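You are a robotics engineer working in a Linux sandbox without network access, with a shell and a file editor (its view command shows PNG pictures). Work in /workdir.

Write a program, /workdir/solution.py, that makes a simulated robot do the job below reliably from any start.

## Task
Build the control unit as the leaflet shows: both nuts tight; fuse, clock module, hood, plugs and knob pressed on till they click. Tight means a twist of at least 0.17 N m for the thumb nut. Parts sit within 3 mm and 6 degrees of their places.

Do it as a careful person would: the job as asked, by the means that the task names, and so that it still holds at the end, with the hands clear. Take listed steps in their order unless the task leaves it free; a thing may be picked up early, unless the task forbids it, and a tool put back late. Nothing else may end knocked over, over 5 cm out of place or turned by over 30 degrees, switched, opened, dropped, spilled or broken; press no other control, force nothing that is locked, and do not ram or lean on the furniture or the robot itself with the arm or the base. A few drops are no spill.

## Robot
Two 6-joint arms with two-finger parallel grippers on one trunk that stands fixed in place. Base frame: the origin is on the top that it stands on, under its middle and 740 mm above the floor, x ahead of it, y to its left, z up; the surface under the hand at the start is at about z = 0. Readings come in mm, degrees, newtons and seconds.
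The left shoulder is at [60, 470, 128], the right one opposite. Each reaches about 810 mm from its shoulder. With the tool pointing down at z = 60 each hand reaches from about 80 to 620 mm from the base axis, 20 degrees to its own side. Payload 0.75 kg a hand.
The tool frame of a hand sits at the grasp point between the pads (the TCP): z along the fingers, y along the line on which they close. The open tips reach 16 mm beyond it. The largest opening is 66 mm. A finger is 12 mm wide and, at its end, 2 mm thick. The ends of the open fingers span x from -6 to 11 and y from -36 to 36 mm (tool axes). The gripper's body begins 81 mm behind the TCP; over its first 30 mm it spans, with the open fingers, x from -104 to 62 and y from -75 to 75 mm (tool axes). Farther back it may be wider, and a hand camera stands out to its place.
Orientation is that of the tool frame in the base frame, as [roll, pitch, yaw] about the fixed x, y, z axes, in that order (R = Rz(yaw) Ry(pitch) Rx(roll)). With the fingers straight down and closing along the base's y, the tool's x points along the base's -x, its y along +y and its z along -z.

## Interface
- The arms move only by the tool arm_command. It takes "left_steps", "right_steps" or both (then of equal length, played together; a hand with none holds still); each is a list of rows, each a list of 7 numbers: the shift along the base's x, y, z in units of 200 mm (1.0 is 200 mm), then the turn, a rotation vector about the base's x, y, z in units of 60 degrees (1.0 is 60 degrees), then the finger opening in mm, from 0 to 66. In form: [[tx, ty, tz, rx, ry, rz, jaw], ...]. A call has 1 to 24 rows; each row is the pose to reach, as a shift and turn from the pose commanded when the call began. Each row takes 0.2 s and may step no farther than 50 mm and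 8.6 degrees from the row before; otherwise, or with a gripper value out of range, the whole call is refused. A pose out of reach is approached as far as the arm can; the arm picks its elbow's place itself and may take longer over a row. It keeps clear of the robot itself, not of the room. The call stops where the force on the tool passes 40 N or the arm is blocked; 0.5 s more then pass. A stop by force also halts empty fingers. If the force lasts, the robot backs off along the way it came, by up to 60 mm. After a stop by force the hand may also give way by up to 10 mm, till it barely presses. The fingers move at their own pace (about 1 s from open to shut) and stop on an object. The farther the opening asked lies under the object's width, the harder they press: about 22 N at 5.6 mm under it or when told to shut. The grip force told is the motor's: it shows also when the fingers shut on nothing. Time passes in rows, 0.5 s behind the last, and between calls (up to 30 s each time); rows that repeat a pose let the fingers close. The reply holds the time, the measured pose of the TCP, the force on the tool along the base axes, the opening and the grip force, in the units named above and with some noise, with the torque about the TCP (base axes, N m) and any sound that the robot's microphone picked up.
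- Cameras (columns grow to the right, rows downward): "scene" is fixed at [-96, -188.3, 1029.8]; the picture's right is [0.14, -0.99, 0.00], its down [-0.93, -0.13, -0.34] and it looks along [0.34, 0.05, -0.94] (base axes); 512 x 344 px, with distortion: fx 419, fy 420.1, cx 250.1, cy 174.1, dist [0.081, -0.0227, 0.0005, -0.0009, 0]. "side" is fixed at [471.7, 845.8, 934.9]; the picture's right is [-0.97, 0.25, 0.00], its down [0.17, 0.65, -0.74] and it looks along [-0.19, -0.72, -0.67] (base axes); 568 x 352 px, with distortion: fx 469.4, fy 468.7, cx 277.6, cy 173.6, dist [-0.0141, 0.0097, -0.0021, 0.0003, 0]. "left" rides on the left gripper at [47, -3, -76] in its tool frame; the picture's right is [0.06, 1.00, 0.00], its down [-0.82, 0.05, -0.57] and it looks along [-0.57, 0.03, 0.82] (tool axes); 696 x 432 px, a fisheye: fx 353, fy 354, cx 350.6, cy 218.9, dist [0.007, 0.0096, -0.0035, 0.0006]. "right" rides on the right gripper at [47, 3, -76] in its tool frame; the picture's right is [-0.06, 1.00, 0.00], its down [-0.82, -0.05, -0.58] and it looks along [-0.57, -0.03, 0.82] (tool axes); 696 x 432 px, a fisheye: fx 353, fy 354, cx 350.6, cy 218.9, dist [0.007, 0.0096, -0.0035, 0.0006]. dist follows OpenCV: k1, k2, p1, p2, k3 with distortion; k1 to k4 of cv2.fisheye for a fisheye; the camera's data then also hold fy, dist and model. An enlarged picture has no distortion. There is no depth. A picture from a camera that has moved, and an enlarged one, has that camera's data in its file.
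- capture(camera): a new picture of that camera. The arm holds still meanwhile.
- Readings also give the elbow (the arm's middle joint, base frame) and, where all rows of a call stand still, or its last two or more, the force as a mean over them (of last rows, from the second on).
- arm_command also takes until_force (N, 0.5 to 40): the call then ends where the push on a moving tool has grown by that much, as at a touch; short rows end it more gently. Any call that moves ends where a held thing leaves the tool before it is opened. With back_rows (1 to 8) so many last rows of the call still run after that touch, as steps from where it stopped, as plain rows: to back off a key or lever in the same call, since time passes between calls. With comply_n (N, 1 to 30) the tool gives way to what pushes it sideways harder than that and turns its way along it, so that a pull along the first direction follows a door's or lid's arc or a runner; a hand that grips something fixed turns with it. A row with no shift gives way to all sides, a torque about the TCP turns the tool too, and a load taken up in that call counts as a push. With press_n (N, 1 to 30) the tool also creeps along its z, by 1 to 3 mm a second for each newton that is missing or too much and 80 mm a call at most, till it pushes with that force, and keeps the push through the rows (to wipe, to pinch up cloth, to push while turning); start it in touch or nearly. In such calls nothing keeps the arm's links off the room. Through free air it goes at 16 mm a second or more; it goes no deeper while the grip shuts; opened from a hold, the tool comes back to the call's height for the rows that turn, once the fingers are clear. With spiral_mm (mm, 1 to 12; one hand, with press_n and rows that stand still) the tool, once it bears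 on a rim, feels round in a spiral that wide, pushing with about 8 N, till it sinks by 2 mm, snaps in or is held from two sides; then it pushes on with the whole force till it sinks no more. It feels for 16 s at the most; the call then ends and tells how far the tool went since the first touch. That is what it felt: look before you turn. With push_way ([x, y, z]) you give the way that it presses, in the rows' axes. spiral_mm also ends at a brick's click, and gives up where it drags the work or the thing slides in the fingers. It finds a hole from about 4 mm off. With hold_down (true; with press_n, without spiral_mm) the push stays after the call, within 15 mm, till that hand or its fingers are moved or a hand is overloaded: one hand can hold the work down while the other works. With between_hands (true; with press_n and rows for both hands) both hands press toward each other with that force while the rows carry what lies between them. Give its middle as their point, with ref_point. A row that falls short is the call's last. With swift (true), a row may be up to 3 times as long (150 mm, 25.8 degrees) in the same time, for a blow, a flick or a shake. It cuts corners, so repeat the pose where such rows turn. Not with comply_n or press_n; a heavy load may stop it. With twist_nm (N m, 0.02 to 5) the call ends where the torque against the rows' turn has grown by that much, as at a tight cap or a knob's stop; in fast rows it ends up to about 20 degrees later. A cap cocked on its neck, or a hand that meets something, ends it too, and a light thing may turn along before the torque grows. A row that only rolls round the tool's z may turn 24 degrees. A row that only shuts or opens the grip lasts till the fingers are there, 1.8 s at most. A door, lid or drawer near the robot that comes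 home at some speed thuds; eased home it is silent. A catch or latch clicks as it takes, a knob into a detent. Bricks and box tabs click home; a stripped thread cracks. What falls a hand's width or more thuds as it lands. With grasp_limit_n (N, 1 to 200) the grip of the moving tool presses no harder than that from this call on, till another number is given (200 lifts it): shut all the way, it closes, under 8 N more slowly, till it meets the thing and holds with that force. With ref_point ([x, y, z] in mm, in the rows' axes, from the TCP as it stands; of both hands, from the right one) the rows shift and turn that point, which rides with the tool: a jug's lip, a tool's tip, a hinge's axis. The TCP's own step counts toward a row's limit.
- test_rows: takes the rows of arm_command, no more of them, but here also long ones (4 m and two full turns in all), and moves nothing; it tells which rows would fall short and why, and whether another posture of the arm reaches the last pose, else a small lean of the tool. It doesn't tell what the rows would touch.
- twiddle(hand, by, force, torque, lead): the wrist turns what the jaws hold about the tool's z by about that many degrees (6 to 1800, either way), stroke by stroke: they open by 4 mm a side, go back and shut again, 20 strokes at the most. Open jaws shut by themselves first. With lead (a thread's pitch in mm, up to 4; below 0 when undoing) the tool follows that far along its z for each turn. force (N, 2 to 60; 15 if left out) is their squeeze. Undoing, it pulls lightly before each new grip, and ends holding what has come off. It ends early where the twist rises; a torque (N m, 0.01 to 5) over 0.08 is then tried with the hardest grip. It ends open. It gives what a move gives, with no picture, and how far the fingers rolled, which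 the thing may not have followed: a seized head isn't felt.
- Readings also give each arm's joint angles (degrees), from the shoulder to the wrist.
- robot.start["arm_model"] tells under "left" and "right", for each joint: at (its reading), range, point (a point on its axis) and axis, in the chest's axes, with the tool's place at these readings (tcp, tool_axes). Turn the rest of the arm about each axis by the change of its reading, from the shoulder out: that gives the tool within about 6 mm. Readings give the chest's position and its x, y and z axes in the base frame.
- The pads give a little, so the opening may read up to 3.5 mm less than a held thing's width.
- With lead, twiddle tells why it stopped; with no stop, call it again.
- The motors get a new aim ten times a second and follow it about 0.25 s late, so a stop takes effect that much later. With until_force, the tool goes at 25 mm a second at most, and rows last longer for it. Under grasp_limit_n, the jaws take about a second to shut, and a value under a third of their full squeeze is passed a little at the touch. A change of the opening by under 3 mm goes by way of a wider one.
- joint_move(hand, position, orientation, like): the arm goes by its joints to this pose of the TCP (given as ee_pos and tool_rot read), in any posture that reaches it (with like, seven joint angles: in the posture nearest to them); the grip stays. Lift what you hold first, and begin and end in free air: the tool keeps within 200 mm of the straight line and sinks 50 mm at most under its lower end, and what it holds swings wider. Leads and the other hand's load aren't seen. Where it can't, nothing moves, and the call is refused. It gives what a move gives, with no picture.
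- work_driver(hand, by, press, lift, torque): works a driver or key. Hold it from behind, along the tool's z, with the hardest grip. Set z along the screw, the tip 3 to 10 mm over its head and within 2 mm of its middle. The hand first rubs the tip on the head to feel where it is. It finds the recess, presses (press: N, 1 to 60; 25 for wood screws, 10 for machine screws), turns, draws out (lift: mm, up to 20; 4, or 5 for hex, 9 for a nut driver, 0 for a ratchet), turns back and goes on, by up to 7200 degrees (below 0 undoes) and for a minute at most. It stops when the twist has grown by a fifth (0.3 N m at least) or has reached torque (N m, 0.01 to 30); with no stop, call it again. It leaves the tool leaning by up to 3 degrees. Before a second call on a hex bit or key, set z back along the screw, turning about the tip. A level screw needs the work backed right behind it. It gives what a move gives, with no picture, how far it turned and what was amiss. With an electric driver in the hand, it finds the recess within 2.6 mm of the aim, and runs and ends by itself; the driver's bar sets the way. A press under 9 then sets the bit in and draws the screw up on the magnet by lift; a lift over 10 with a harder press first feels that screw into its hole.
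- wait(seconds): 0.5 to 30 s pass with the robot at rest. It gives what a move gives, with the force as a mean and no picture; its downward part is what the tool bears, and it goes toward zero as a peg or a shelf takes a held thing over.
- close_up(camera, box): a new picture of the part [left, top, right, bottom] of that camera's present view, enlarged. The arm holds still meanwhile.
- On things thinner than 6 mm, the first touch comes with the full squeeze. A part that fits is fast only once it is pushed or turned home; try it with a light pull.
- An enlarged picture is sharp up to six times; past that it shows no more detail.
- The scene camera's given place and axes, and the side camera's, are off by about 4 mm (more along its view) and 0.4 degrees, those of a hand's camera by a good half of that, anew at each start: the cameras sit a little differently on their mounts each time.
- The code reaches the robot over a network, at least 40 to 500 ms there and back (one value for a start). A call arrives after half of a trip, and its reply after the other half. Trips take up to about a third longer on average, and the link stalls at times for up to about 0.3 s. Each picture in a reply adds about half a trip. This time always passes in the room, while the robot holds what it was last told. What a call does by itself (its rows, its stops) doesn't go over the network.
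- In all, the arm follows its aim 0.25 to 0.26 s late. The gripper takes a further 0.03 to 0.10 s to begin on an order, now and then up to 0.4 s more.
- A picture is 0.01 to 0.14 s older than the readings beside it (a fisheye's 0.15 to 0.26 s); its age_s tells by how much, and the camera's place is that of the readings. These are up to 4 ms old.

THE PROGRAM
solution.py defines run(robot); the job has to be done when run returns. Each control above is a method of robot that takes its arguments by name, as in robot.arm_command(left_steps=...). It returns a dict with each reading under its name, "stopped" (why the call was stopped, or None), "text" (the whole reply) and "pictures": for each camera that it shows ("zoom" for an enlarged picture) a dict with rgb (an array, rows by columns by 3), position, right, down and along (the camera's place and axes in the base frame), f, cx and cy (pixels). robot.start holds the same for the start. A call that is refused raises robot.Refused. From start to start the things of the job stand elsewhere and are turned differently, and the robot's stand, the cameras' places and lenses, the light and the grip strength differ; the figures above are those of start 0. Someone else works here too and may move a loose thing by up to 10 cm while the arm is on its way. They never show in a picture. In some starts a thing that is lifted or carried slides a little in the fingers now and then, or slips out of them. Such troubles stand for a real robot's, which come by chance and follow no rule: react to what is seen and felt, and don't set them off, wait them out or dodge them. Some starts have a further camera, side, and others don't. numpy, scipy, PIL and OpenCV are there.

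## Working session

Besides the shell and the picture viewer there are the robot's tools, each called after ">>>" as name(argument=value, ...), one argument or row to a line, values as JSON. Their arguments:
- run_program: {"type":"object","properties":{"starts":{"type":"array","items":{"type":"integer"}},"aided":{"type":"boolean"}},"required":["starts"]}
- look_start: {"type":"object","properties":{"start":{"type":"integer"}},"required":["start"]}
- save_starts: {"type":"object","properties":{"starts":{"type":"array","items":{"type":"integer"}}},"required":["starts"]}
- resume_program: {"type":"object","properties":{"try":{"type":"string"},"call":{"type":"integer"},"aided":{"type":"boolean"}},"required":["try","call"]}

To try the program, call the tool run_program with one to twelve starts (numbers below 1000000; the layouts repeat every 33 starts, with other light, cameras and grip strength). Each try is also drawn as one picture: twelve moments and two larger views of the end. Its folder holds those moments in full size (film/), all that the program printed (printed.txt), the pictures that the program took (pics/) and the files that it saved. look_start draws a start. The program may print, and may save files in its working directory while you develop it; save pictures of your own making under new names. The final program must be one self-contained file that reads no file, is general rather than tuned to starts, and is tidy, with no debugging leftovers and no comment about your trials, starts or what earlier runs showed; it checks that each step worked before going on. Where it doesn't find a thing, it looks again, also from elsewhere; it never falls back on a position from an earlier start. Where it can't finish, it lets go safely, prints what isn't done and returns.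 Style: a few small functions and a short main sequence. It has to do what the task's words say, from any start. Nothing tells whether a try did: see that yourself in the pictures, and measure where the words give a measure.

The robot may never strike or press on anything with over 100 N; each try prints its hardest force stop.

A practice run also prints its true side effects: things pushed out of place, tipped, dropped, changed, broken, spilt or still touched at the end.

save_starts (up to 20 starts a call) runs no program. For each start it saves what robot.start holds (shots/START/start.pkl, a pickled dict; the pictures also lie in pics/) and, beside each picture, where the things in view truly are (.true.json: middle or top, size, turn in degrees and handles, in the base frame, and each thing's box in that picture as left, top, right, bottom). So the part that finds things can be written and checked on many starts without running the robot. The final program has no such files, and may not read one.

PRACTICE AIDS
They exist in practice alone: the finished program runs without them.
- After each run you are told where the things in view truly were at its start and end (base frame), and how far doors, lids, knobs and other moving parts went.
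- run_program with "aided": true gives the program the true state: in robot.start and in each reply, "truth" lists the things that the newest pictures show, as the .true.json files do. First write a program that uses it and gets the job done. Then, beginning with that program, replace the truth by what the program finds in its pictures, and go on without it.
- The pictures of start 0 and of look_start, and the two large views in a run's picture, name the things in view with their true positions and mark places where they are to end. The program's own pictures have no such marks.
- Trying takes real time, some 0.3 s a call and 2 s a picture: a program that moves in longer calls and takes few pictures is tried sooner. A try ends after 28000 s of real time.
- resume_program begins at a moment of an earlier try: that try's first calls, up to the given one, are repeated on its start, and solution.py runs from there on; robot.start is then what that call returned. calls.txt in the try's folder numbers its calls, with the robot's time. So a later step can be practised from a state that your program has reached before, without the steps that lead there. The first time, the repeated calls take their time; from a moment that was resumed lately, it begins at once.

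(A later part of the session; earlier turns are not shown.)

```bash
cd /workdir; cat src/a_geometry.py src/b_shapes.py src/c_parts.py
```

```text
"""Builds the control unit shown on the leaflet.

Lengths are in mm and angles in degrees. A pose is a 4 x 4 matrix in the base frame.
"""
import functools
import itertools
from dataclasses import dataclass, field

import cv2
import numpy as np
from scipy.spatial.transform import Rotation

# ---------------------------------------------------------------- geometry

X, Y, Z = np.eye(3)
DOWN = np.diag([-1.0, 1.0, -1.0, 1.0])


def unit(v):
    return v / np.sqrt(np.einsum('...i,...i->...', v, v) + 1e-18)[..., None]


def shift(*offset):
    pose = np.eye(4)
    pose[:3, 3] = offset
    return pose


def turn(rotvec):
    pose = np.tile(np.eye(4), np.shape(rotvec)[:-1] + (1, 1))
    pose[..., :3, :3] = Rotation.from_rotvec(rotvec, degrees=True).as_matrix()
    return pose


def rotvec(pose):
    return Rotation.from_matrix(pose[:3, :3]).as_rotvec(degrees=True)


def inverse(pose):
    return np.linalg.inv(pose)


def apply(pose, points):
    return np.asarray(points) @ pose[:3, :3].T + pose[:3, 3]


def nudged(pose, step):
    """The pose shifted by step[:3] and turned about its own origin by step[3:], in base axes."""
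    moved = turn(step[3:]) @ pose
    moved[:3, 3] = pose[:3, 3] + step[:3]
    return moved


def gap(start, end):
    """The step that takes one pose to the other."""
    return np.r_[end[:3, 3] - start[:3, 3], rotvec(end[:3, :3] @ start[:3, :3].T)]


def raised(pose, height):
    return shift(0, 0, height) @ pose


def angle(a, b):
    return np.degrees(np.arccos(np.clip(unit(a) @ unit(b), -1, 1)))


def align(a, b):
    """The least turn that takes one direction to the other."""
    return turn(angle(a, b) * unit(np.cross(a, b + 1e-6 * X + 1e-7 * Z * (a[0] != 0))))


def wrap(degrees):
    return (degrees + 180) % 360 - 180


# ---------------------------------------------------------------- kinematics

JOINT_RANGE = np.array([[-175, 175], [-104, 70], [24, 178], [-175, 175], [15, 126], [-175, 175]])
UPPER_ARM, FOREARM, HAND = np.array([60.0, 0, 300]), 300.0, 199.7


def forward(shoulder, q):
    """The tool's pose at the joint angles q."""
    return (shift(*shoulder) @ turn(Z * q[0]) @ turn(Y * q[1]) @ shift(*UPPER_ARM) @ turn(Y * q[2])
            @ shift(0, 0, FOREARM) @ turn(Z * q[3]) @ turn(Y * q[4]) @ turn(Z * q[5]) @ shift(0, 0, HAND))


def joints(shoulder, pose):
    """The joint angles (elbow up) that give a pose, or a stack of poses, or that come nearest."""
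    x, y, z = (pose[..., :3, 3] - HAND * pose[..., :3, 2] - shoulder).T
    upper, crank = np.linalg.norm(UPPER_ARM), np.arctan2(UPPER_ARM[0], UPPER_ARM[2])
    bend = np.arccos(np.clip((x ** 2 + y ** 2 + z ** 2 - upper ** 2 - FOREARM ** 2) / (2 * upper * FOREARM), -1, 0.98))
    slope = np.arctan2(np.hypot(x, y), z) - np.arctan2(FOREARM * np.sin(bend), upper + FOREARM * np.cos(bend))
    waist = np.arctan2(y, x)
    r = (turn(-np.degrees(slope + bend)[..., None] * Y) @ turn(-np.degrees(waist)[..., None] * Z) @ pose).T
    wrist = np.arctan2(r[2, 1], r[2, 0]), np.arccos(np.clip(r[2, 2], -1, 1)), np.arctan2(r[1, 2], -r[0, 2])
    return np.degrees([waist, slope - crank, bend + crank, *wrist]).T


# ---------------------------------------------------------------- shapes

SKIN = 0.03


def prism(colour, outline, z, taper=(0, 0)):
    """A convex block. The taper draws its lower outline in along x and y, or, below zero, its upper one."""
    middle, taper = outline.mean(0), np.array(taper)
    inward = (middle - outline) / (np.ptp(outline, axis=0) / 2)
    return (colour, np.insert(outline + inward * np.maximum(taper, 0), 2, z[0], axis=1),
            np.insert(outline + inward * np.maximum(-taper, 0), 2, z[1], axis=1))


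def box(colour, x, y, length, width, *z, **taper):
    """With a single z it is a flat mark on a face."""
    corners = np.array([[-1, -1], [1, -1], [1, 1], [-1, 1]]) * [length / 2, width / 2]
    return prism(colour, corners + [x, y], z if len(z) == 2 else (z[0], z[0] + 0.1), **taper)


def disc(colour, x, y, diameter, *z, **taper):
    around = np.linspace(0, 2 * np.pi, 20, endpoint=False)
    corners = 0.506 * diameter * np.c_[np.cos(around), np.sin(around)]
    return prism(colour, corners + [x, y], z if len(z) == 2 else (z[0], z[0] + 0.1), **taper)


class Solid:
    """Convex blocks, kept as the planes that bound them."""

    def __init__(self, blocks):
        self.blocks, planes = blocks, []
        for _, low, high in blocks:
            sides = unit(np.cross(np.roll(low + high, -1, axis=0) - low - high, high - low))
            normals = np.vstack([-Z, Z, sides])
            planes.append(np.c_[normals, (normals * np.vstack([low[0], high[0], low])).sum(1)])
        self.firsts = np.cumsum([0] + [len(p) for p in planes[:-1]])
        self.normals, self.levels = np.vstack(planes)[:, :3], np.vstack(planes)[:, 3]
        self.corners = np.vstack([outline for block in blocks for outline in block[1:]])
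        self.centre, self.size = (self.corners.min(0) + self.corners.max(0)) / 2, np.ptp(self.corners, axis=0)
        self.radius = np.linalg.norm(self.corners - self.centre, axis=1).max()
        self.small = self.radius < 30

    def hides(self, points, eye):
        rays, to_centre = points - eye, self.centre - eye
        near = (rays @ to_centre) ** 2 > np.einsum('ij,ij->i', rays, rays) * (to_centre @ to_centre - self.radius ** 2)
        if not near.any():
            return near
        start = (self.normals @ points[near].T - self.levels[:, None] + SKIN).astype(np.float32)
        end = (self.normals @ eye - self.levels + SKIN).astype(np.float32)[:, None]
        crossing = start / (start - end + 1e-9)
        enters = np.maximum.reduceat(np.where(start > 0, np.where(end > 0, 2, crossing), 0), self.firsts)
        leaves = np.minimum.reduceat(np.where(end > 0, crossing, 1), self.firsts)
        near[near] = (enters < leaves).any(0)
        return near


@dataclass
class Spots:
    """Points of a shape, each with the faces that meet there; along is zero for a point within a face."""
    points: np.ndarray
    along: np.ndarray
    faces: np.ndarray
    colours: np.ndarray

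    def __getitem__(self, chosen):
        return Spots(self.points[chosen], self.along[chosen], self.faces[chosen], self.colours[chosen])


class Shape(Solid):
    """A solid with spots on its edges and faces, by which it is found in pictures."""

    def __init__(self, *blocks, spacing=1.0):
        super().__init__(blocks)
        self.spacing, self.random = spacing, np.random.default_rng(0)
        self.edges, self.faces = self._spread(self._edge_spots), self._spread(self._face_spots)

    def _spread(self, spots_of):
        rows = [(*spot, list(COLOURS).index(colour)) for (colour, low, high), first in zip(self.blocks, self.firsts)
                for spot in spots_of(low, high, first)]
        return Spots(*map(np.array, zip(*rows)))[self.random.permutation(len(rows))]

    def _edge_spots(self, low, high, first):
        for i in range(len(low)):
            side, before, after = first + 2 + i, first + 2 + (i - 1) % len(low), (i + 1) % len(low)
            edges = [(high[i], high[after], first + 1), (low[i], low[after], first), (low[i], high[i], before)]
            for a, b, other in edges[:3 if high[0, 2] - low[0, 2] > 0.2 else 1]:
                count = max(1, round(np.linalg.norm(b - a) / self.spacing))
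                yield from ((a + (b - a) * (k + 0.5) / count, unit(b - a), (side, other)) for k in range(count))

    def _face_spots(self, low, high, first):
        sides = [np.array([low[i - 1], low[i], high[i], high[i - 1]]) for i in [*range(1, len(low)), 0]]
        for face, outline in enumerate([low, high, *sides], first):
            for b, c in zip(outline[1:], outline[2:]):
                area = np.linalg.norm(np.cross(b - outline[0], c - outline[0])) / 2
                for weights in self.random.dirichlet([1, 1, 1], int(area / (1.5 * self.spacing) ** 2 + self.random.random())):
                    yield weights @ [outline[0], b, c], np.zeros(3), (face, face)

    def in_sight(self, spots, eye, limit):
        """Up to so many of the spots, seen from the eye. A round wall shows an edge only at its outline."""
        normals = self.normals[spots.faces]
        facing = np.einsum('nfk,nk->nf', normals, unit(eye - spots.points))
        smooth = (normals[:, 0] * normals[:, 1]).sum(1) > 0.93
        on_edge = np.where(smooth, facing[:, 0] * facing[:, 1] < 0, facing.max(1) > 0)
        on_face = facing[:, 0] > 0.15 + 0.85 * (np.arange(len(facing)) * 0.618 % 1)
        spots = spots[np.flatnonzero(on_edge if spots is self.edges else on_face)[:limit]]
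        return spots[~self.hides(spots.points, eye)]


@dataclass(eq=False)
class Thing:
    """A shape at a pose."""
    shape: Solid
    pose: np.ndarray
    kind: str = ''

    def at(self, pose):
        return Thing(self.shape, pose, self.kind)

    @property
    def centre(self):
        return apply(self.pose, self.shape.centre)

    @property
    def corners(self):
        return apply(self.pose, self.shape.corners)

    def own(self, points):
        """The points in the thing's own axes."""
        return (points - self.pose[:3, 3]) @ self.pose[:3, :3]

    def relief(self):
        """The corner of a grid of whole mm under the thing, and the height of its top at each point of that."""
        low, high = np.floor(self.corners.min(0)).astype(int), np.ceil(self.corners.max(0)).astype(int)
        grid = np.stack(np.mgrid[low[0]:high[0] + 1, low[1]:high[1] + 1, 0:1], -1)[:, :, 0]
        slopes = self.shape.normals @ self.pose[2, :3] + 1e-7
        heights = np.float32((self.shape.levels - self.own(grid) @ self.shape.normals.T) / slopes)
        tops = np.minimum.reduceat(np.where(slopes > 0, heights, np.inf), self.shape.firsts, axis=2)
        bottoms = np.maximum.reduceat(np.where(slopes < 0, heights, -np.inf), self.shape.firsts, axis=2)
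        return low[:2], np.where(tops > bottoms, tops, -np.inf).max(2)

    def hides(self, points, eye):
        return self.shape.hides(self.own(points), self.own(eye))


@functools.cache
def hand(opening, inner):
    """The gripper in its tool frame, with the room that its fingers sweep in closing to the inner width."""
    levels = [(-72, -28, 29, 6, 27.5), (-50, -28, 29, 5.3, 27.5), (-31, -21, 20, 3.8, 23.3), (0, -8.5, 12.3, 1.3, 9), (15.5, -1.6, 8.4, 0, 1.7)]
    blocks = [box('any', 0, 0, 50, 158, -104, -69), box('any', 42, 0, 48, 30, -100, -74, taper=(-9, 0)),
              box('any', -66, 0, 96, 54, -135, -93, taper=(-14, 0)), box('any', 0, 0, 70, 70, -225, -96)]
    for side in (-1, 1):
        outlines = []
        for z, back, front, inside, outside in levels:
            near, far = sorted([side * (inner / 2 + inside), side * (opening / 2 + outside)])
            outlines.append(np.array([[back, near, z], [front, near, z], [front, far, z], [back, far, z]]))
        blocks += [('any', low, high) for low, high in zip(outlines, outlines[1:])]
    return Solid(blocks)


@functools.cache
def fingers(opening):
    return Solid(hand(opening + 4, opening - 2).blocks[4:])


@functools.cache
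def hand_points(opening, inner):
    """Points all over the gripper, closer together at the fingertips."""
    points = []
    for _, low, high in hand(opening, inner).blocks:
        corners = np.array([low, high])[:, [[0, 1], [3, 2]]]
        steps = [np.linspace(0, 1, 2 + int(size / (1.5 if high[0, 2] > 0 else 5))) for size in np.ptp(corners, axis=(0, 1, 2))]
        x, y, z = (np.c_[1 - t, t] for t in steps)
        surface = np.pad(np.zeros([len(t) - 2 for t in steps], bool), 1, constant_values=True)
        points.append(np.einsum('ic,jb,ka,abcd->ijkd', x, y, z, corners)[surface])
    return np.vstack(points)


# ---------------------------------------------------------------- the parts, each in the axes it has in the finished unit

# Hue, its spread, saturation from and to, brightness from and to; the bench is grey and of brightness 1.
COLOURS = {
    'any': (0, 999, -1, 2, -1, 9), 'black': (0, 999, -1, 0.35, -1, 0.62), 'dark': (0, 999, -1, 0.35, -1, 0.8),
    'pale': (0, 999, -1, 0.3, 1.1, 9), 'cream': (0, 999, -1, 0.35, 0.8, 9), 'ivory': (0, 999, -1, 0.35, 0.55, 9),
    'red': (358, 14, 0.25, 2, 0.2, 9), 'orange': (24, 12, 0.38, 2, 0.3, 9), 'brown': (19, 16, 0.15, 0.55, 0.2, 9),
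    'yellow': (48, 22, 0.2, 2, 0.7, 9), 'green': (132, 30, 0.18, 2, 0.15, 9), 'blue': (219, 14, 0.3, 2, 0.2, 9),
    'sky': (208, 16, 0.15, 0.5, 0.15, 9), 'pink': (350, 20, 0.12, 0.4, 0.3, 9),
}
FURNITURE = ('tray', 'foam', 'rack')
TRAY_TOP = 14
POSTS = [(-62, 3), (62, 3)]


def board(colour, *components):
    rings = [disc(tint, *post, size, z) for post in POSTS for tint, size, z in [('yellow', 14.4, 1.6), ('any', 6.8, 1.65)]]
    return Shape(box(colour, 0, 0, 156, 46, 0, 1.6), *rings, *components, spacing=2)


def plug(colour, ways):
    length = 5.08 * ways + 3.3
    marks = [box('any', 5.08 * (way - (ways - 1) / 2), 0, 3.3, 4.3, 26) for way in range(ways)]
    return Shape(box(colour, 0, 0, length, 12.6, 10.3, 26), box(colour, 0, 0, length - 3, 7.8, 2, 10.3),
                 box(colour, 0, 0, length - 3, 7.8, 0, 2, taper=(1, 1)), *marks)


HEADER_RIMS = [box('green', -15, 14, 26, 13, 19.8), box('green', -15, 14, 21.8, 8.6, 19.9),
               box('orange', 19, 14, 21, 13, 19.8), box('orange', 19, 14, 16.6, 8.6, 19.9)]
SHAPES = {
    'base': Shape(box('yellow', 0, -21.5, 90, 3.3, 10.8), box('dark', 0, 0, 170, 57.8, 0, 6.6), box('dark', 0, 0, 164, 52.6, 6.6, 10.8),
                  box('dark', 0, 0, 7.7, 35.7, 10.8, 15), *[disc('dark', *post, 15.5, 10.8, 15) for post in POSTS],
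                  *[disc('any', *post, 5.9, 15, 71) for post in POSTS],
                  *[disc('any', *post, 5.9, 71, 72, taper=(-0.8, -0.8)) for post in POSTS], spacing=2),
    'supply board': board('red', box('blue', -32, 3, 23.7, 21.8, 1.6, 17.5), box('black', 8, 3, 23, 8.8, 1.6, 9.4),
                          disc('any', 41, 11.5, 8.4, 1.6, 14.3), disc('any', 41, -4.5, 8.4, 1.6, 14.3), box('black', -4, -16, 9.8, 4.2, 1.6, 3)),
    'logic board': board('green', box('black', 38, 6, 15.8, 18.4, 1.6, 16.6), box('black', 4, 3, 24.8, 10.8, 1.6, 9.6),
                         box('black', -30, 6, 17.8, 14, 1.6, 3)),
    'display board': board('blue', box('green', -15, 14, 26, 13, 1.6, 19.9), box('green', -15, 14, 21.8, 8.6, 19.9),
                           box('orange', 19, 14, 21, 13, 1.6, 19.9), box('orange', 19, 14, 16.6, 8.6, 19.9),
                           box('black', -16, -10, 31.6, 14.7, 1.6, 19.4), box('any', -16, -10, 28.2, 11.2, 19.4),
                           box('any', 19, -11, 11.8, 11.8, 1.6, 8.5), disc('any', 19, -11, 6, 8.5, 32)),
    'hood': Shape(box('cream', 0, 0, 170, 58, 0, 77), box('any', -15, 14, 28.6, 15.5, 77), box('any', 19, 14, 23.6, 15.5, 77),
                  box('any', -16, -10, 34.6, 17.5, 77), disc('any', 19, -11, 9.9, 77), spacing=2.5),
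    'terminals': Shape(*HEADER_RIMS, disc('any', 19, -11, 6, 21.5, 32)),  # what the hood leaves to be seen of the display board
    'spacer': Shape(disc('ivory', 0, 0, 14, 0, 22), disc('any', 0, 0, 7, 22), disc('any', 0, 0, 7, -0.1, 0.15)),
    'nut': Shape(disc('black', 0, 0, 23.8, 5, 13), disc('black', 0, 0, 13.7, 0, 5), disc('black', 0, 0, 7.2, 13),
                 disc('black', 0, 0, 7.2, -0.1, 0.15)),
    'knob': Shape(disc('black', 0, 0, 21.7, 0, 16), disc('pale', 0, 0, 15.8, 16), disc('black', 0, 0, 7, -0.1, 0.15)),
    'fuse': Shape(box('red', 0, 0, 18.7, 4.8, 7, 19), *[box('any', x, 0, 5, 1.2, 2, 7) for x in (-4.65, 4.65)],
                  *[box('any', x, 0, 5, 1.2, 0.4, 2, taper=(1.2, 0.3)) for x in (-4.65, 4.65)]),
    'clock module': Shape(box('brown', 0, 0, 23.4, 13.5, 6.8, 18.5), box('black', 0, 0, 17.8, 4.4, 1.5, 6.8),
                          box('black', 0, 0, 17.8, 4.4, 0, 1.5, taper=(1, 1))),
    'green plug': plug('green', 4),
    'orange plug': plug('orange', 3),
    'tray': Shape(box('sky', 0, 0, 226, 140, 0, 14), box('cream', -107, 0, 11, 71, 14), box('dark', 87, 47, 9, 18, 14),
                  box('dark', 87, -48, 5, 19, 14), box('dark', 29, 47, 9, 22, 14), spacing=3),
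    'foam': Shape(box('pink', 0, 0, 230, 60, 0, 12), box('black', 91, 0, 16, 36, 12, 48), box('cream', 30, 0, 13, 29, 12, 36),
                  disc('any', -31, 0, 17, 12, 25), disc('any', -85, 0, 14, 12, 36), box('cream', -108, 0, 11, 54, 12), spacing=3),
    'rack': Shape(box('dark', 0, 0, 215, 130, 0, 3), *[box('dark', 0, y, 215, 6, 3, 13) for y in (-48, 48)], spacing=3),
    'jig': Solid([box('any', 0, 135, 190, 170, 0, 40)]),  # that of another job, beside the foam
    'leaflet': Solid([('any', box('any', 0, 0, 8, 425, 0)[1], box('any', 150, 0, 8, 425, 260)[1])]),
}
```

```bash
cd /workdir; cat src/d_views.py src/e_fitting.py src/e_search.py
```

```text
# ---------------------------------------------------------------- cameras

LENS_SIZE = np.array([696, 432])
FISHEYE_OFFSET = 0.75  # pixels by which a whole picture lies beside the enlarged ones


class View:
    """A hand camera's picture with the pose that it was truly taken from."""

    def __init__(self, picture, pose):
        self.rgb, self.pose, self.blurred = picture['rgb'], pose, {}
        self.focal = np.array([picture['f'], picture.get('fy', picture['f'])])
        self.dist = picture['dist'] if picture.get('model') == 'fisheye' else None
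        self.centre = np.array([picture['cx'], picture['cy']]) - (0 if self.dist is None else FISHEYE_OFFSET)

    @property
    def eye(self):
        return self.pose[:3, 3]

    def _stretch(self, theta):
        return 1 + sum(k * theta ** (2 * i + 2) for i, k in enumerate(self.dist))

    def pixels(self, points):
        p = (np.asarray(points) - self.eye) @ self.pose[:3, :3]
        if self.dist is None:
            return p[..., :2] / np.maximum(p[..., 2:], 1e-3) * self.focal + self.centre
        theta = np.minimum(np.arctan2(np.linalg.norm(p[..., :2], axis=-1, keepdims=True), p[..., 2:]), 1.5)
        return unit(p[..., :2]) * theta * self._stretch(theta) * self.focal + self.centre

    def shows(self, points):
        pixels = self.pixels(points)
        return np.all((pixels > 4) & (pixels < np.array(self.rgb.shape[1::-1]) - 5), axis=-1)

    def tones(self, pixels, blur):
        """The colours at a table of pixels, as multiples of the bench's grey."""
        level = int(2 * np.log2(max(blur, 0.7) / 0.7))
        if level not in self.blurred:
            self.blurred[level] = cv2.GaussianBlur(self.rgb, (0, 0), 0.7 * 2 ** (level / 2))
        colours = cv2.remap(self.blurred[level], pixels.astype(np.float32), None, cv2.INTER_LINEAR, borderMode=cv2.BORDER_REPLICATE)
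        return colours / np.float32(self.arm.grey)

    def rays(self, pixels):
        """Directions in the camera's own axes."""
        xy = (np.asarray(pixels, float) - self.centre) / self.focal
        if self.dist is None:
            return unit(np.c_[xy, np.ones(len(xy))])
        theta = radius = np.linalg.norm(xy, axis=-1, keepdims=True)
        for _ in range(6):
            theta = radius / self._stretch(theta)
        return np.c_[unit(xy) * np.sin(theta), np.cos(theta)]


def picture_axes(picture):
    axes = np.eye(4)
    axes[:3, :3] = Rotation.from_matrix(np.c_[picture['right'], picture['down'], picture['along']]).as_matrix()
    return axes


# ---------------------------------------------------------------- fitting a shape to pictures

def likeness(tones, colours):
    """From 0 to 1, how well the tones agree with the colours, given by their numbers."""
    hue, saturation, value = np.moveaxis(cv2.cvtColor(tones, cv2.COLOR_RGB2HSV), -1, 0)
    middle, spread, dull, vivid, dim, bright = np.moveaxis(np.float32(list(COLOURS.values()))[colours], -1, 0)
    margins = [(spread - abs(wrap(hue - middle))) / 8, (saturation - dull) / 0.12, (vivid - saturation) / 0.12,
               (value - dim) / 0.3, (bright - value) / 0.4]
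    return np.clip(0.5 + np.min(margins, axis=0), 0, 1)


def seen(thing, spots, view, cover, limit=700):
    """Those of the thing's spots that the view shows, and where they are."""
    spots = thing.shape.in_sight(spots, thing.own(view.eye), limit)
    points = apply(thing.pose, spots.points)
    free = view.shows(points)
    for other in [*view.cover, *cover]:
        if other is not thing:
            free[free] = ~other.hides(points[free], view.eye)
    return spots[free], points[free]


def outward(thing, spots, eye):
    """For spots on edges, the direction across the edge and across the line of sight, away from their block."""
    across = unit(np.cross(spots.along, thing.own(eye) - spots.points))
    side = np.sign((across * thing.shape.normals[spots.faces].sum(1)).sum(1) + 1e-9)
    return across * side[:, None] @ thing.pose[:3, :3].T


def edge_offsets(view, spots, points, across, reach):
    """Looks across each edge for steps of colour: their offsets in mm, their strengths, and the width of a step."""
    start = view.pixels(points)
    way = view.pixels(points + 0.1 * across) * 10 - start * 10
    scale = np.median(np.linalg.norm(way, axis=1))
    step = max(reach / 12, 0.6 / scale)
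    offsets = step * np.arange(-int(reach / step) - 4, int(reach / step) + 5)
    tones = view.tones(start[:, None] + offsets[:, None] * way[:, None], 0.8 * step * scale)
    shades = np.log(tones + 0.15)
    change = np.linalg.norm(shades[:, 2:] - shades[:, :-2], axis=2)
    before, peak, after = change[:, 1:-3], change[:, 2:-2], change[:, 3:-1]
    exact = offsets[3:-3] + step * 0.5 * (before - after) / np.minimum(before + after - 2 * peak, -1e-6)
    own = likeness(np.ascontiguousarray(tones[:, :-6]), spots.colours[:, None])
    strength = ((peak > before) & (peak >= after)) * peak ** 2 / (peak ** 2 + 0.12 ** 2) * (0.4 + 0.6 * own)
    return np.clip(exact, -99, 99), strength, step


def fit(things, views, reach, cover=(), spread=(10, 10, 10, 15, 15, 15), axes=np.eye(4)):
    """The things, moved as one so that their edges meet those in the views, from up to reach mm away.

    The spread tells how far they may be off, in the given axes. All views but the last may be a little off too.
    """
    pivot, moved = shift(*things[0].centre), things
    frame = np.kron(np.eye(2), axes[:3, :3])
    trust = np.diag(np.full(6 + 2 * len(views), 0.5 ** -2))
    trust[:6, :6], trust[-2:, -2:] = frame @ np.diag(np.array(spread, float) ** -2) @ frame.T, 1e4 * np.eye(2)
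    state = np.zeros(len(trust))
    for span in np.geomspace(reach, 0.8, 2 + int(np.log2(reach))):
        rows = []
        for (i, view), thing in itertools.product(enumerate(views), moved):
            spots, points = seen(thing, thing.shape.edges, view, [*cover, *moved])
            if len(points) >= 8:
                across, slope = outward(thing, spots, view.eye), np.zeros((len(points), len(state)))
                slope[:, :6] = np.c_[across, np.radians(np.cross(points - moved[0].centre, across))]
                slope[:, 6 + 2 * i:8 + 2 * i] = across @ view.pose[:3, :2]
                slack = view.pose[:3, :2] @ state[6 + 2 * i:8 + 2 * i]
                offset, strength, step = edge_offsets(view, spots, points + slack, across, span)
                padding = ((0, 0), (0, 30 - offset.shape[1]))
                rows.append((slope, np.pad(offset, padding), np.pad(strength, padding), np.full(len(points), step)))
        if rows:
            state += agreeing_step(*map(np.concatenate, zip(*rows)), span, trust, state)
            moved = [thing.at(nudged(pivot, state[:6]) @ inverse(pivot) @ thing.pose) for thing in things]
    return moved


def agreeing_step(slope, offsets, strengths, steps, span, trust, state):
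    """The step on which most edges agree, each choosing the nearest strong one of its offsets."""
    move, rows = np.zeros(len(state)), np.arange(len(slope))
    for width in np.geomspace(0.6 * span, 0.2 * span, 6):
        width = np.maximum(width, steps)
        appeal = strengths * np.exp(-0.5 * ((offsets - (slope @ move)[:, None]) / width[:, None]) ** 2)
        best = appeal.argmax(1)
        weight = appeal[rows, best] / (3 * width) ** 2
        move = np.linalg.solve(slope.T @ (slope * weight[:, None]) + trust,
                               slope.T @ (weight * offsets[rows, best]) - trust @ state)
    return move


def outline(thing, views, cover=()):
    """From 0 to 1, how well the views bear out the thing's edges."""
    edges = [np.zeros(5)]
    for view in views:
        spots, points = seen(thing, thing.shape.edges, view, cover)
        if len(points) >= 8:
            offsets, strengths, step = edge_offsets(view, spots, points, outward(thing, spots, view.eye), 1.5)
            edges.append((strengths * np.exp(-0.5 * (offsets / max(0.5, 1.2 * step)) ** 2)).max(1))
    return np.concatenate(edges).mean()


def agreement(thing, views, cover=()):
    """From 0 to 1, how well the views bear out the thing's edges and colours."""
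    colours = [np.zeros(5)]
    for view in views:
        spots, points = seen(thing, thing.shape.faces, view, cover, 400)
        if len(points) >= 8:
            colours.append(likeness(view.tones(view.pixels(points)[None], 1), spots.colours)[0][spots.colours > 0])
    return outline(thing, views, cover) * np.concatenate(colours).mean()


# ---------------------------------------------------------------- searching for a shape

MAP_STEP = 2
MAP = np.stack(np.meshgrid(np.arange(-20, 680, MAP_STEP), np.arange(-680, 440, MAP_STEP), [0.0], indexing='ij'), -1)[:, :, 0]
ROUND = ('spacer', 'nut', 'knob')


def footprint(corners):
    """The cells of the map under the corners' outline."""
    outline = cv2.convexHull(np.int32(np.rint((corners[:, :2] - MAP[0, 0, :2]) / MAP_STEP)[:, ::-1]))
    return cv2.fillConvexPoly(np.zeros(MAP.shape[:2], np.uint8), outline, 1) > 0


def median(values, size):
    return cv2.medianBlur(np.uint8(np.clip(100 * values, 10, 255)), size) / np.float32(100)


def from_above(views, surface, cover=()):
    """A map of what lies at the points of the surface, from the steepest views of each, with the light evened out."""
    total, weights = 0, 1e-9
    coarse = surface[2::5, 2::5]
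    for view in views:
        hidden = np.any([thing.hides(coarse.reshape(-1, 3), view.eye) for thing in [*view.cover, *cover]], axis=0)
        free = cv2.erode(np.float32(view.shows(coarse) & ~hidden.reshape(coarse.shape[:2])), None)
        weight = cv2.resize(free * np.float32(unit(view.eye - coarse)[..., 2].clip(0, 1) ** 10), MAP.shape[1::-1])[..., None]
        total, weights = total + weight * view.tones(view.pixels(surface), 1), weights + weight
    tones = np.where(weights > 1e-4, total / weights, 1).astype(np.float32)
    return tones / cv2.resize(median(tones[2::5, 2::5, 1], 33), MAP.shape[1::-1])[..., None]


def signs(kind, tones):
    """From 0 to 1, how much each cell of a map looks like the thing."""
    if kind == 'spacer':
        return np.clip(3 * np.log(tones.min(2) / np.maximum(median(tones.min(2), 25), 0.95) + 1e-3), 0, 1)
    if kind == 'nut':
        return np.clip(2 * np.log(np.minimum(median(tones.max(2), 25), 1.05) / (tones.max(2) + 1e-3)), 0, 1)
    return likeness(tones, list(COLOURS).index('pale' if kind == 'hood' else SHAPES[kind].blocks[0][0]))


def patches(kind, maps, allowed):
    """Places and headings where a map shows a patch like the thing's first block, the likeliest first."""
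    shape = SHAPES[kind]
    half = np.full(2, 0.45 * np.sort(shape.size)[1]) if shape.small else np.ptp(shape.blocks[0][1], axis=0)[:2] / 2
    reach = int((np.hypot(*half) + 16) / MAP_STEP)
    cells = MAP_STEP * np.stack(np.mgrid[-reach:reach + 1, -reach:reach + 1], -1)
    score, best = np.zeros((2, *allowed.shape))
    for likely in [np.float32(np.where(allowed, signs(kind, tones), 0.2)) for tones in maps]:
        for heading in [0] if shape.small else range(0, 180, 4):
            outside = np.linalg.norm(cells, axis=2) - half[0] if shape.small else (abs(cells @ turn(Z * heading)[:2, :2]) - half).max(2)
            inner, ring = outside < 0, (outside > 6) & (outside < 12)
            match = cv2.filter2D(likely, -1, np.float32(inner / inner.sum() - ring / ring.sum()))
            score, best = np.maximum(match, score), np.where(match > score, heading, best)
    peaks = np.argwhere((score == cv2.dilate(score, np.ones((11, 11) if shape.small else (25, 25)))) & (score > 0.1) & (allowed | (not shape.small)))
    return [(MAP[i, j], best[i, j]) for i, j in sorted(peaks, key=lambda p: -score[tuple(p)])]


def attitudes(kind, heading=0, thorough=False):
    """The ways in which the thing may lie."""
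    if not SHAPES[kind].small:
        leans = itertools.product((-20, -10, 0, 10, 20), (-9, 0, 9)) if 'board' in kind else [(0, 0)]
        return [turn(Z * (heading + back)) @ turn([roll, pitch, 0]) for roll, pitch in leans for back in (0, 180)]
    if kind in ROUND:
        tilts = range(0, 91 if kind == 'spacer' else 181, 18) if thorough or kind != 'spacer' else (0, 90)
        return [turn(Z * way) @ turn(X * tilt) for tilt in tilts
                for way in np.linspace(0, 360, int(18 * np.sin(np.radians(tilt))) + 1, endpoint=False)]
    rests = [(0, 0, 0), (90, 0, 0), (0, 90, 0), (180, 0, 0)]
    if thorough:
        rests += [turn_ for tilt in (30, 60, 120) for turn_ in [(tilt, 0, 0), (0, tilt, 0)]] + [rotvec(turn(Y * lean) @ turn(X * 90)) for lean in (-35, 35)]
    return [turn(Z * way) @ turn(np.array(rest, float)) for rest in rests for way in range(0, 180 if rest[0] in (0, 180) and not rest[1] else 360, 15)]


class Cutout:
    """A square of a view around a place, with maps of its edges in six directions and of the shape's colours."""
    HALF = 52

    def __init__(self, view, place, scale, colours):
        self.view, self.place, self.scale, self.eye = view, place, scale, view.eye
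        self.along = unit(place - self.eye)
        right = unit(np.cross(view.pose[:3, 1], self.along))
        self.axes = np.array([right, np.cross(self.along, right)])
        pixels = view.pixels(place + scale * np.stack(np.mgrid[-self.HALF:self.HALF, -self.HALF:self.HALF], -1) @ self.axes)
        tones = view.tones(pixels, 0.5 * np.linalg.norm(pixels[self.HALF, self.HALF] - pixels[self.HALF, self.HALF + 1]))
        slopes = np.gradient(np.log(tones + 0.15), axis=(0, 1))
        edges = [np.linalg.norm(np.cos(a) * slopes[0] + np.sin(a) * slopes[1], axis=2) for a in np.arange(6) * np.pi / 6]
        edges = [e ** 4 / (np.max(edges, axis=0) ** 2 + 1e-6) / (np.max(edges, axis=0) ** 2 + 0.08 ** 2) for e in edges]
        self.edges = np.array([cv2.blur(cv2.dilate(np.float32(e), None), (2, 2)) for e in edges])
        self.colours = np.array([cv2.blur(likeness(tones, c), (3, 3)) if c in colours else tones[..., 0] for c in range(len(COLOURS))])

    def read(self, maps, layers, points, shifts):
        """For each shift of the points, the sum of what the maps hold under them."""
        rays = points - self.eye
        cells = (rays * ((self.place - self.eye) @ self.along / (rays @ self.along))[:, None]) @ self.axes.T / self.scale + self.HALF
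        strides = [2 * self.HALF, 1]
        index = (np.rint(cells) @ strides + layers * maps[0].size).astype(int)
        return maps.take(index + (np.rint(shifts @ self.axes.T / self.scale) @ strides).astype(int)[:, None], mode='clip').sum(1)


def settled(thing, relief):
    """A small part that nearly lies on a face, or nearly rests on what is under it, brought to do so."""
    if not thing.shape.small:
        return thing
    down = thing.pose[:3, :3] @ np.where(abs(thing.pose[2, :3]) < 0.16, 0, thing.pose[2, :3])
    thing = thing.at(shift(*thing.centre) @ align(down, Z) @ shift(*-thing.centre) @ thing.pose)
    clearance = thing.corners[:, 2] - relief.heights[relief.cells(thing.corners)]
    least = clearance[clearance > -4].min(initial=99)
    return thing.at(raised(thing.pose, -0.75 * least * (least < 5)))


def credit(thing, views, cover, relief):
    """The agreement, less for a small part that would stand askew, hang in the air or be sunk deeper than to its body."""
    if not thing.shape.small:
        return agreement(thing, views, cover)
    points = apply(thing.pose, thing.shape.edges.points)
    clearances = points[:, 2] - relief.heights[relief.cells(points)]
    of_body = thing.shape.edges.faces[:, 0] < thing.shape.firsts[1]
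    clearance = min(abs(clearances.min()), abs(clearances[of_body].min()) + 1)
    askew = 12 < angle(thing.pose[:3, 2], Z) % 90 < 78
    buried = thing.centre[2] < relief.heights[relief.cells(thing.centre[None])][0]
    return agreement(thing, views, cover) * (0.7 + 0.3 * np.exp(-(clearance / 3.5) ** 2)) * 0.85 ** askew * 0.4 ** buried


def search(kind, views, place, turns, cover, relief, keep=4):
    """Tries the thing at the turns, around a place and a little above it; gives the best credit and the thing there."""
    shape = SHAPES[kind]
    scale = max(0.65, shape.radius / 36)
    anchor = shape.centre if shape.small else shape.blocks[0][2].mean(0)
    steps, heights = 2.5 * scale * np.arange(-3, 4), np.arange(0, 17, 2) if shape.small or 'board' in kind else [0]
    shifts = np.array(list(itertools.product(steps, steps, heights)))
    cutouts = [Cutout(view, place + Z * (shape.size[2] / 2 + np.mean(heights)), scale, set(shape.faces.colours)) for view in views]
    tried = []
    for turned in turns:
        pose = shift(*place) @ turned @ shift(*-anchor)
        pose = raised(pose, place[2] - apply(pose, shape.corners)[:, 2].min())
        sums, counts = np.zeros((2, len(shifts))), np.full((2, 1), 5)
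        for cutout in cutouts:
            eye = apply(inverse(pose), cutout.eye)
            edges, faces = shape.in_sight(shape.edges, eye, 90), shape.in_sight(shape.faces, eye, 70)
            faces = faces[faces.colours > 0]
            way = edges.along @ pose[:3, :3].T @ cutout.axes.T
            layers = np.rint(np.arctan2(way[:, 0], -way[:, 1]) * 6 / np.pi) % 6
            sums += [cutout.read(cutout.edges, layers, apply(pose, edges.points), shifts),
                     cutout.read(cutout.colours, faces.colours, apply(pose, faces.points), shifts)]
            counts += [[len(edges.points)], [len(faces.points)]]
        score = (sums / counts).prod(0)
        tried.append((score.max(), shift(*shifts[score.argmax()]) @ pose))
    poses = [pose for _, pose in sorted(tried, key=lambda pair: -pair[0])]
    upright = [pose for pose in poses[keep:] if pose[2, 2] > 0.999][:1]
    things = [fit([Thing(shape, pose, kind)], views, 4 * scale, cover)[0] for pose in poses[:keep] + upright]
    return max(((credit(thing, views, cover, relief), thing) for thing in things), key=lambda pair: pair[0])


def best_views(views, place, count=5):
    """Near and steep views that show the place, from differing sides."""
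    def worth(view):
        sight = unit(view.eye - place)
        novelty = min([angle(sight, other.eye - place) for other in chosen] + [25])
        return novelty * sight[2] / np.linalg.norm(view.eye - place)

    around = place + 12 * np.array([X, Y, -X, -Y])
    chosen, views = [], [view for view in views if view.shows(around).all() and not view.cover[0].hides(around, view.eye).any()]
    while views and len(chosen) < count:
        chosen.insert(0, max(views, key=worth))
        views.remove(chosen[0])
    return chosen


def open_ground(kind, things):
    """The cells of the map where such a thing may lie. Only a coloured part is told from what stands on the foam."""
    taken = (MAP[..., 0] > 600) | (MAP[..., 1] > 340) | (MAP[..., 1] < (-560 if SHAPES[kind].small else -660))
    for thing in things:
        blocks = thing.shape.blocks
        if thing.kind in FURNITURE:
            blocks = blocks[1:] * (kind in ROUND and thing.kind == 'foam') if SHAPES[kind].small else blocks * (thing.kind != 'rack')
        for _, low, high in blocks:
            taken |= footprint(apply(thing.pose, np.vstack([low, high])))
    return cv2.dilate(np.uint8(taken), np.ones((3, 3))) == 0
```

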